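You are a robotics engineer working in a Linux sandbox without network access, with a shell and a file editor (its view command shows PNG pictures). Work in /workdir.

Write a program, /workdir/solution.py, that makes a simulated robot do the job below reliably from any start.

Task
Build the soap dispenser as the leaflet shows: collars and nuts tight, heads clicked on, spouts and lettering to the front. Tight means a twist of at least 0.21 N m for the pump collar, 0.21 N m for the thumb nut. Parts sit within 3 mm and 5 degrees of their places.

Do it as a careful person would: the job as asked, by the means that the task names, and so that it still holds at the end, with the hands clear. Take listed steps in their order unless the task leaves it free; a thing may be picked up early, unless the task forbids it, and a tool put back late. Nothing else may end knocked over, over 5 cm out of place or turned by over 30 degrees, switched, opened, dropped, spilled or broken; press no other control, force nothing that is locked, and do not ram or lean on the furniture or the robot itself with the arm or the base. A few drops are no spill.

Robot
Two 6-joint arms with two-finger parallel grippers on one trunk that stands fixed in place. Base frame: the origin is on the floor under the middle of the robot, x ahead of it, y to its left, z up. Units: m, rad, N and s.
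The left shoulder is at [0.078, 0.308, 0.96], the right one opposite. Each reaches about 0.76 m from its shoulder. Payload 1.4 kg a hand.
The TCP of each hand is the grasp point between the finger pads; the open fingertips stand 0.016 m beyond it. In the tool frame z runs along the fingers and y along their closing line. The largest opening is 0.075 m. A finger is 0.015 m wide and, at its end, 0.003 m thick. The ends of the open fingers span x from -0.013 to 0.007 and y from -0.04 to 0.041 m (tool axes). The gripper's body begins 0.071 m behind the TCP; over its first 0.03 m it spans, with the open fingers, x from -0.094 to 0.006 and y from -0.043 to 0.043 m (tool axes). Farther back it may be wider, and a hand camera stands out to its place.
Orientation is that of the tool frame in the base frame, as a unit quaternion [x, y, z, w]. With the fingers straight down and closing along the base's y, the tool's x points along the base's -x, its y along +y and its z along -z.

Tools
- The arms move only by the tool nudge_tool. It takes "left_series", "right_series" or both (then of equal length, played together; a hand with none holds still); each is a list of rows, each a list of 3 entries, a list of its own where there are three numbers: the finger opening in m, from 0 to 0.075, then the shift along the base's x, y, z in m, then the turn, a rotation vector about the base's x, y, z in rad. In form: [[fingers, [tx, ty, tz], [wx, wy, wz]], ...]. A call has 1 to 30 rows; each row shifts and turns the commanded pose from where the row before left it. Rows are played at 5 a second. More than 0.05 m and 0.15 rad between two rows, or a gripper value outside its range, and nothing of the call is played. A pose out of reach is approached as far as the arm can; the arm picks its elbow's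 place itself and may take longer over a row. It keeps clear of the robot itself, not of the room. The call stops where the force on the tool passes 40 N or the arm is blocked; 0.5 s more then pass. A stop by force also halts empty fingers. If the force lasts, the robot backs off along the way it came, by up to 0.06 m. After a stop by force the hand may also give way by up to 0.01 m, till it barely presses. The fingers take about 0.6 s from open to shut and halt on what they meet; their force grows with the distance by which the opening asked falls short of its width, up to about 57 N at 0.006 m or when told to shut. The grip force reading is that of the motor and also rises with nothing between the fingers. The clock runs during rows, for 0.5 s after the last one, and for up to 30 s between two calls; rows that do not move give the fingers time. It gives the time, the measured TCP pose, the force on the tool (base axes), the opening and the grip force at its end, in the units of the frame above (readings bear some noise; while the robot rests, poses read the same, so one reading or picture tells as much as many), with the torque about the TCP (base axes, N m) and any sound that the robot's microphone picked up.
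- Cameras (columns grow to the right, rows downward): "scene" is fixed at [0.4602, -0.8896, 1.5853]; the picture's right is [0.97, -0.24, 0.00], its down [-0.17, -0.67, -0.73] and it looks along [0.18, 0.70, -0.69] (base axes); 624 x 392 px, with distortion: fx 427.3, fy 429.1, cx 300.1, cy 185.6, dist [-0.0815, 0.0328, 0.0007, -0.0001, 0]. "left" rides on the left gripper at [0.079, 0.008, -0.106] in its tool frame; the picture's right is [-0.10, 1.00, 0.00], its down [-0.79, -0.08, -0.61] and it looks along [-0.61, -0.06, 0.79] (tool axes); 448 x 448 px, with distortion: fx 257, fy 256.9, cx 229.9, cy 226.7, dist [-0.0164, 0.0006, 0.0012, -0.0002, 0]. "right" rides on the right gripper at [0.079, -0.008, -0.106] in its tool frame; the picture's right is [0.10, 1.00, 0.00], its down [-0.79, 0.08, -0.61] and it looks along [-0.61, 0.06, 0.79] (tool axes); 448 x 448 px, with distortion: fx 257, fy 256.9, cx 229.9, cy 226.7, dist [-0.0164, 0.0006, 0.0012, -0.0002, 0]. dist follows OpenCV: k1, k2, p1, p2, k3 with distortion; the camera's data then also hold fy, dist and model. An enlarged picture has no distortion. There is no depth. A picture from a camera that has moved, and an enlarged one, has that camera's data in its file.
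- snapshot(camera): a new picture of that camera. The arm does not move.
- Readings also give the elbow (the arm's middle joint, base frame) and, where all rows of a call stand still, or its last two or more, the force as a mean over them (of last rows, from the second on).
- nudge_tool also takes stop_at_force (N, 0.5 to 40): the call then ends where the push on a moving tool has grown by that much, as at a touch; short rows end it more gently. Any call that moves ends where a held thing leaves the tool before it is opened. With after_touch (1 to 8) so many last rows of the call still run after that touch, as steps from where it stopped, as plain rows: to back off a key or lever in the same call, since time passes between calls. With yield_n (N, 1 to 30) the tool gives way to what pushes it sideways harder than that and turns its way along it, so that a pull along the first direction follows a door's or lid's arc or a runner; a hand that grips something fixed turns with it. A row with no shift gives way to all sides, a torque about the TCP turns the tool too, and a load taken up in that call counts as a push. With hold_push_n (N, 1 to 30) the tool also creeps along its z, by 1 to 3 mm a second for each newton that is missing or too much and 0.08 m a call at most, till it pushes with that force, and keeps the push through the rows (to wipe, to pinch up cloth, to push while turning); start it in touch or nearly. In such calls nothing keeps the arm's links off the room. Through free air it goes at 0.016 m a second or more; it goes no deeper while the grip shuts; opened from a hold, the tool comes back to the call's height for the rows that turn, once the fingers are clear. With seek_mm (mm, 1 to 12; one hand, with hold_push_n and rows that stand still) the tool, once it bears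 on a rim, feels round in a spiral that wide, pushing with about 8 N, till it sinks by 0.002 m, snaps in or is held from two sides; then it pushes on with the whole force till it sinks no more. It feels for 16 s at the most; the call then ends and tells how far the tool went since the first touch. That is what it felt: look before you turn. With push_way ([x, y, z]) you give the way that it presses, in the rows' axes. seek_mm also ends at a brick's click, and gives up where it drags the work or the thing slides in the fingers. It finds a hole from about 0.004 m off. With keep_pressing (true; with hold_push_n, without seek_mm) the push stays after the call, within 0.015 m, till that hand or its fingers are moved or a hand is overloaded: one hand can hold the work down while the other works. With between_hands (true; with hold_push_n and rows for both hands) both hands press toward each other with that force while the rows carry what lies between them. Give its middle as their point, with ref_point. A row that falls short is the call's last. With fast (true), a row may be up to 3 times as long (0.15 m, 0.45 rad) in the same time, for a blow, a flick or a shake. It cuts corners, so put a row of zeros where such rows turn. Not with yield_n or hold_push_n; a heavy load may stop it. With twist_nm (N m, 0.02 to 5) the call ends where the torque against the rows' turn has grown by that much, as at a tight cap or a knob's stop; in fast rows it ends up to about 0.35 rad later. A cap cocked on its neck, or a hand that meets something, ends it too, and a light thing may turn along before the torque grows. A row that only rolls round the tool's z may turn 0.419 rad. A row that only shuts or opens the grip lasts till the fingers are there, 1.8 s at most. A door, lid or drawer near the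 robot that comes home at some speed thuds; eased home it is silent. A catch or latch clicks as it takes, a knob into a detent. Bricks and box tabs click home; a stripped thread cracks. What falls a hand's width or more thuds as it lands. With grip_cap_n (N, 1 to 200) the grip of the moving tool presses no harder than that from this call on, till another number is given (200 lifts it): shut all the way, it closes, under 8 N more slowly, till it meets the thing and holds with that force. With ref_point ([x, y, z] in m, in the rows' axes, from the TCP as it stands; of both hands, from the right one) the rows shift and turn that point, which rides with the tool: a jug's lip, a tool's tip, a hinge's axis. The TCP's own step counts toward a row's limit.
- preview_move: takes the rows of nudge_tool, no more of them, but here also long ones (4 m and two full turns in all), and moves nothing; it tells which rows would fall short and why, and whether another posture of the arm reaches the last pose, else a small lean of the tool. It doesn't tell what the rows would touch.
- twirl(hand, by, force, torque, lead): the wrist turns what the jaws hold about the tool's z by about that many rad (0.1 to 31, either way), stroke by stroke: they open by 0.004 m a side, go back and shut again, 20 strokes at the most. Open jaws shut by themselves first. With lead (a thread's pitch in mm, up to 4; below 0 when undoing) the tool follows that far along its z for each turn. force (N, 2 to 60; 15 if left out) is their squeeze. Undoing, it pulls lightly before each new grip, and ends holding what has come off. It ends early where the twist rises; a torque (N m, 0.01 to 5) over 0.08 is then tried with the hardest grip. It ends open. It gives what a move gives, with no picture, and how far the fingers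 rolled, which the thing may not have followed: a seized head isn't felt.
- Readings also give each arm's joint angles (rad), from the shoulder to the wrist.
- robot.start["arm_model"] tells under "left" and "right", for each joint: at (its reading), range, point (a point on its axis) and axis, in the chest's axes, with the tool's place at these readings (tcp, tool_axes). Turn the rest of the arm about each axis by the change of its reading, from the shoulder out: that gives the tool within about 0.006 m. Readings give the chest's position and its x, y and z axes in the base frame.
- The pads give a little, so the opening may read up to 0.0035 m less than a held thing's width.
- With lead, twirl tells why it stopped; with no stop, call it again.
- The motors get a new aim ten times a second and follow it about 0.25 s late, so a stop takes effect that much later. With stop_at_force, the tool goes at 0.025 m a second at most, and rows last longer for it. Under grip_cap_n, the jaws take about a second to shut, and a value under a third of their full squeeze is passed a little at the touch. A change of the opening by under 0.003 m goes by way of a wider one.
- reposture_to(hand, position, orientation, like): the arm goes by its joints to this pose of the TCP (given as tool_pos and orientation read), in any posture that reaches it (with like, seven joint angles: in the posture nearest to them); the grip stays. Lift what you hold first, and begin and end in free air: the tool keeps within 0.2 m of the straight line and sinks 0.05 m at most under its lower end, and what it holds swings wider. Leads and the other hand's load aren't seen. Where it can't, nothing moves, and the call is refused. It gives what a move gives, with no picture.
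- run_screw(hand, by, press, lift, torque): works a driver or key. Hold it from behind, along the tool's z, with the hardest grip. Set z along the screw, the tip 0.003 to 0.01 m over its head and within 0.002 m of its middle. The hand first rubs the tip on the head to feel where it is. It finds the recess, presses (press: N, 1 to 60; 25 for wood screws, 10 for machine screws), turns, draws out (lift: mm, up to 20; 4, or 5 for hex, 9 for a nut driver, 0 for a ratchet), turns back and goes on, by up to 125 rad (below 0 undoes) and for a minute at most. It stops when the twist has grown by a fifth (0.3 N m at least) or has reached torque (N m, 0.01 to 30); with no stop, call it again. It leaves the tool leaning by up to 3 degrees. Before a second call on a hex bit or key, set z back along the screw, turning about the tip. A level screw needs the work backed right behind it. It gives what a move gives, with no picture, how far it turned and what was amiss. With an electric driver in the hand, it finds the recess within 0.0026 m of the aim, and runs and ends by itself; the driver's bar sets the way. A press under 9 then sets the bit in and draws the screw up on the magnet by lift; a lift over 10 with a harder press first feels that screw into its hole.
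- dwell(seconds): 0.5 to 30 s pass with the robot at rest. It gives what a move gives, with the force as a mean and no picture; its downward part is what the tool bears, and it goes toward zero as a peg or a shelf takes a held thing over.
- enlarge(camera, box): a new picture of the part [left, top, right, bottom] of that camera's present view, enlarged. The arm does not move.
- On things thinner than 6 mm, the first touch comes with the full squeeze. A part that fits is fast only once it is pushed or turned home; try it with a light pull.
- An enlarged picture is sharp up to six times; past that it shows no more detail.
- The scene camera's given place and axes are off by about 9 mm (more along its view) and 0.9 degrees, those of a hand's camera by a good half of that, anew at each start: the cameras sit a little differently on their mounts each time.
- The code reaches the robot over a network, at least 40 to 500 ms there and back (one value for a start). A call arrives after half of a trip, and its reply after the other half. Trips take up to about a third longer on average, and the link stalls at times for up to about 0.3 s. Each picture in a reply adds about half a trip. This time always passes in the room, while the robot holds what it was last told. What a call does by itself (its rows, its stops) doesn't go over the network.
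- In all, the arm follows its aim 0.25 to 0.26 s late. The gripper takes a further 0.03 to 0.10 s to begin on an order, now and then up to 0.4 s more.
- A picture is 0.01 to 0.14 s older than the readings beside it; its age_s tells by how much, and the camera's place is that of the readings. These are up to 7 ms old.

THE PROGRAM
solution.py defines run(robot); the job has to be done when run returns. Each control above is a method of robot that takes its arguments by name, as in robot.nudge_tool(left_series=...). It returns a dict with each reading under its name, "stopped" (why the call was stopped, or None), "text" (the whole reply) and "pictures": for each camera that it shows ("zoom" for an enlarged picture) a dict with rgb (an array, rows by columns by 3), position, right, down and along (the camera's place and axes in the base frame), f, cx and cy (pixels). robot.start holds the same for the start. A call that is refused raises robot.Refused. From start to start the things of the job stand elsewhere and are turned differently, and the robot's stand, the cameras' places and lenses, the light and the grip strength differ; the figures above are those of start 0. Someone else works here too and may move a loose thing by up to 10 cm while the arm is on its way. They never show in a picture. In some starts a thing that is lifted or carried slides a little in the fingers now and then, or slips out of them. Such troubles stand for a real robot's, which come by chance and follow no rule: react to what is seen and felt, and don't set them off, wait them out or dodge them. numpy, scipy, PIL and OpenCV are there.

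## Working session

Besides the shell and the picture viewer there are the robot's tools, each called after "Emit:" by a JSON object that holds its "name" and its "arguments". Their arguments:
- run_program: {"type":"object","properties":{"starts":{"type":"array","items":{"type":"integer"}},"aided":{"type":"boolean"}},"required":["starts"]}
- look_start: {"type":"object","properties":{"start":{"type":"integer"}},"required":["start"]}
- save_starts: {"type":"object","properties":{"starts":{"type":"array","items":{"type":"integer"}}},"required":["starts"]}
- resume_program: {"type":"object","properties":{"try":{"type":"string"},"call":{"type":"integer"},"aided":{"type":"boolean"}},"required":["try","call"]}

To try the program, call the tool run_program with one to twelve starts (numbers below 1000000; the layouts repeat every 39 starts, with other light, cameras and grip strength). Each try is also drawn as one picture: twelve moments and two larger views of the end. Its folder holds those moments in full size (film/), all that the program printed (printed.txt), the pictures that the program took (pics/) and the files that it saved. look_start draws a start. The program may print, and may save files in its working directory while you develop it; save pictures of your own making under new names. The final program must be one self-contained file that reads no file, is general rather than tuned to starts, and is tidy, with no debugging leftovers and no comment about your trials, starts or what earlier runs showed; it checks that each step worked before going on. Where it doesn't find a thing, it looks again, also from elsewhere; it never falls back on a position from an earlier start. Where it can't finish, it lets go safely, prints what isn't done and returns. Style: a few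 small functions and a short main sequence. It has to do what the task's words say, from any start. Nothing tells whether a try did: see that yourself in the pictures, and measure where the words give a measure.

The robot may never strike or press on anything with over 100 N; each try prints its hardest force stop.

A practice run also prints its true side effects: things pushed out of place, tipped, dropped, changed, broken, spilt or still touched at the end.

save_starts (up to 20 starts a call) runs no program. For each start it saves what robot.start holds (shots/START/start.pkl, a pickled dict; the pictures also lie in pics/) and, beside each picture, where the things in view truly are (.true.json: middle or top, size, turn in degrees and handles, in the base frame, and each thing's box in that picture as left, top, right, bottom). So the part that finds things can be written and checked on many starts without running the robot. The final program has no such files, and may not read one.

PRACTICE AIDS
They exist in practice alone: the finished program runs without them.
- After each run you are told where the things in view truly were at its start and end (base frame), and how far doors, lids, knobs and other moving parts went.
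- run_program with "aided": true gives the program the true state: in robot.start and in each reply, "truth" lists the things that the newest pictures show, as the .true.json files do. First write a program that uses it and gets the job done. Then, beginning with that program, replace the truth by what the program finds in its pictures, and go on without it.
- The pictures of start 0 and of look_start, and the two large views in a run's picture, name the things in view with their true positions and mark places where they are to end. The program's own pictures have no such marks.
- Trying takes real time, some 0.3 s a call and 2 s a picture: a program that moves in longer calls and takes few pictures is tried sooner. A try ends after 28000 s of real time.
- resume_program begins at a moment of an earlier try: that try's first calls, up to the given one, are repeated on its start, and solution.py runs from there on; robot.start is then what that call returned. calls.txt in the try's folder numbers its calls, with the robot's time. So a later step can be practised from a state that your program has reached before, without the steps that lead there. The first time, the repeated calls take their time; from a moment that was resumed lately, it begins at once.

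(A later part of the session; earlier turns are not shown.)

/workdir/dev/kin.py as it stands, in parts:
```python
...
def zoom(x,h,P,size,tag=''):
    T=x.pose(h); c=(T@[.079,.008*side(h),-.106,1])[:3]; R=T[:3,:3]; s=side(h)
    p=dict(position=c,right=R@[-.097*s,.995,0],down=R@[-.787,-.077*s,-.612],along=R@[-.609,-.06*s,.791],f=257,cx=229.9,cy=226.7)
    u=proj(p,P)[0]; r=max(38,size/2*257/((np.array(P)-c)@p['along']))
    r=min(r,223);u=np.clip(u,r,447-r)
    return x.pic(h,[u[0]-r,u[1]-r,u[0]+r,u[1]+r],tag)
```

```bash
cd /workdir; cat runs/042_start119/printed.txt; python3 - <<'E'
import glob,cv2,numpy as np
def sheet(run,fs,out):
    ims=[]
    for f in fs:
        im=cv2.imread(f)[::-1,::-1]; im=(255*(cv2.resize(im,(200,200))/255)**.7).astype(np.uint8); cv2.putText(im,f.split('/')[-1][:4],(3,16),0,.6,(0,255,255),2); ims.append(im)
    ims+=[ims[0]*0]*(-len(ims)%8); cv2.imwrite(out,np.vstack([np.hstack(ims[i:i+8]) for i in range(0,len(ims),8)]))
for run,a,b in ('119',-56,None),('94',-32,None):
    fs=sorted(glob.glob(f'runs/042_start{run}/pics/*zoom.*g'),key=lambda f:int(f.split('/')[-1].split('_')[0])); sheet(run,fs[a:b],f'dev/s{run}.png')
ims=[]
for r in '041_start89 041_start91 041_start92 041_start93 042_start126 042_start127 042_start97 042_start120 042_start119'.split():
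    f=sorted(glob.glob(f'runs/{r}/film/*.*g'))
    if not ims: print([x.split('/')[-1] for x in f])
    im=cv2.imread(f'runs/{r}/film.png')[400:600,960:1280]; im=(255*(cv2.resize(im,(560,350),interpolation=cv2.INTER_CUBIC)/255)**.7).astype(np.uint8); cv2.putText(im,r,(100,16),0,.6,(0,255,255),2); ims.append(im)
cv2.imwrite('dev/ends.png',np.vstack([np.hstack(ims[i:i+3]) for i in (0,3,6)]))
E
```

```text
['00_0s.png', '01_48s.png', '02_125s.png', '03_211s.png', '04_334s.png', '05_517s.png', '06_800s.png', '07_990s.png', '08_1218s.png', '09_1502s.png', '10_1951s.png', '11_2315s.png']
```

View /workdir/dev/s119.png

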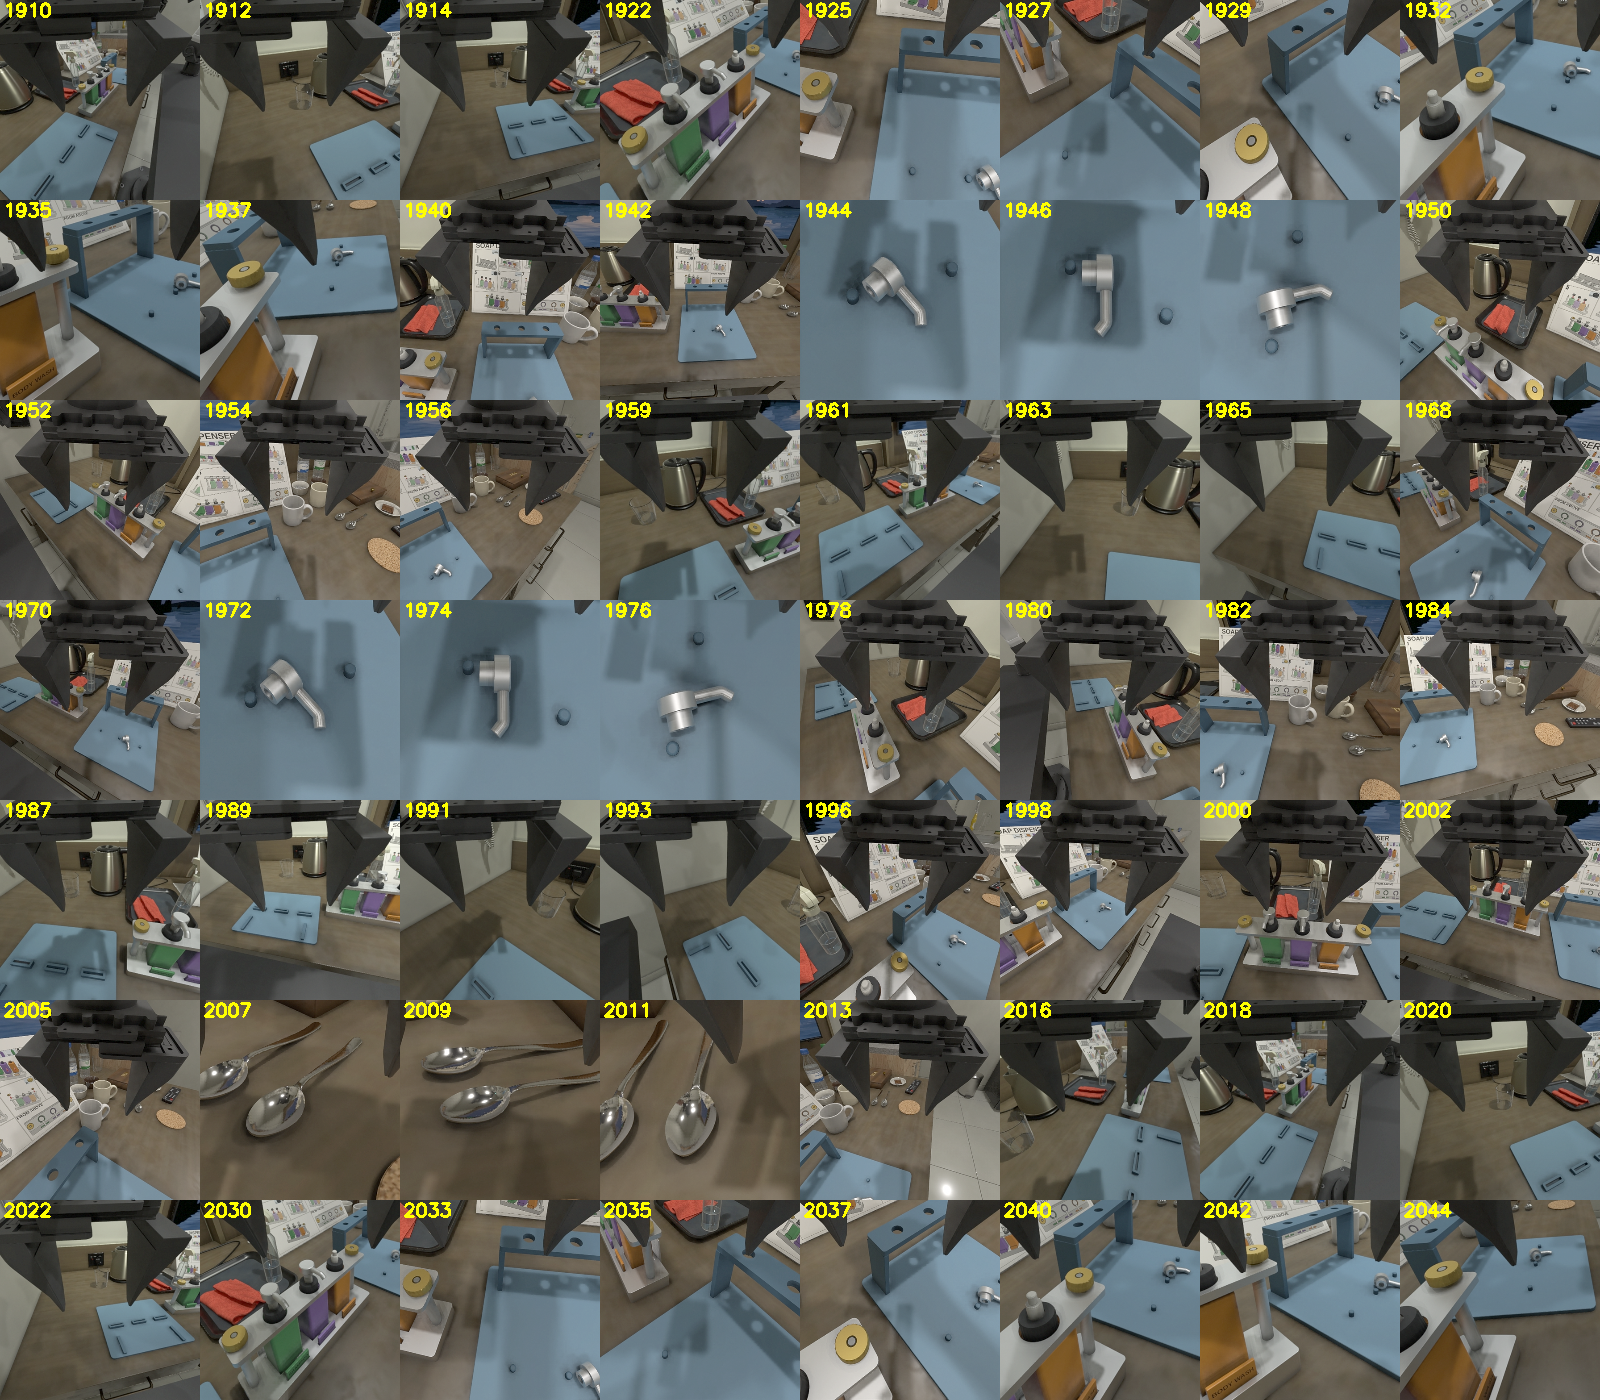

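View /workdir/dev/s94.png

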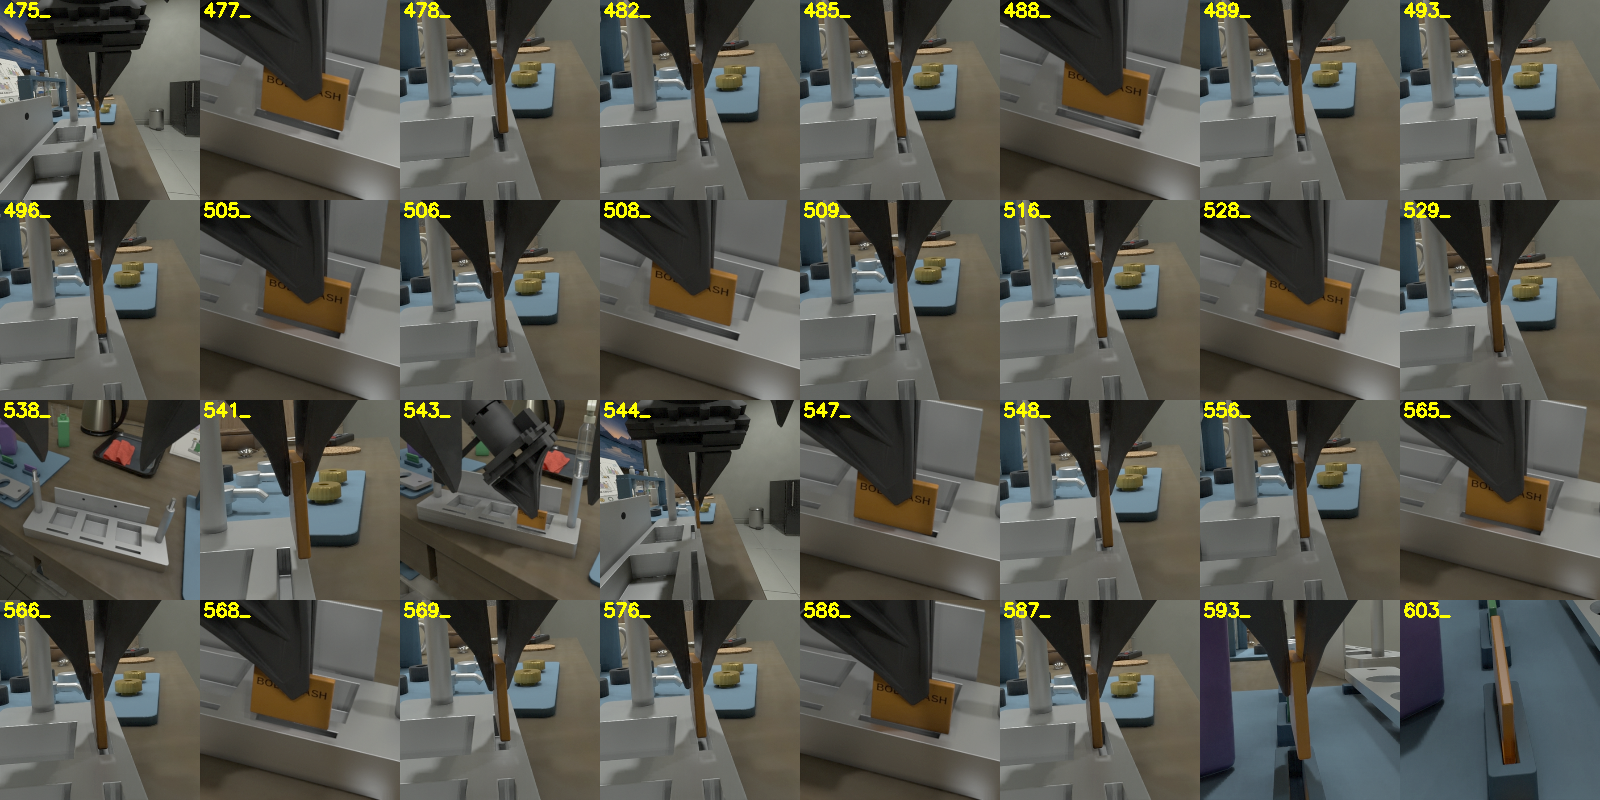

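View /workdir/dev/ends.png

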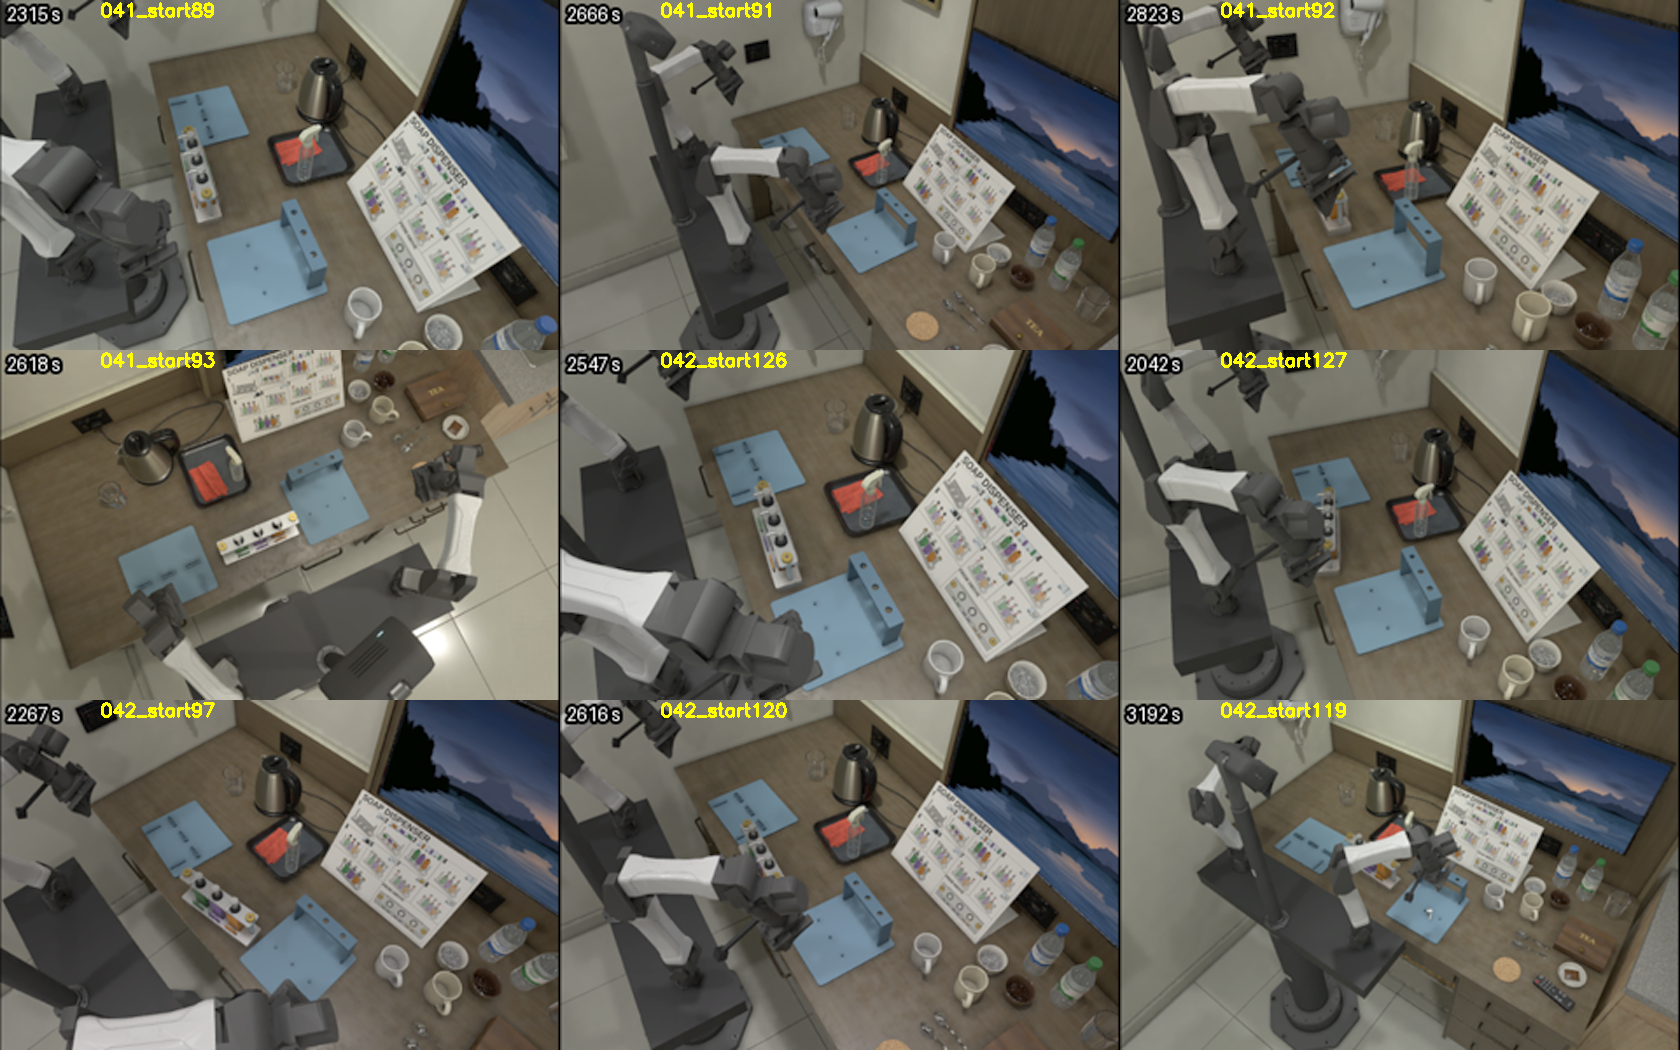

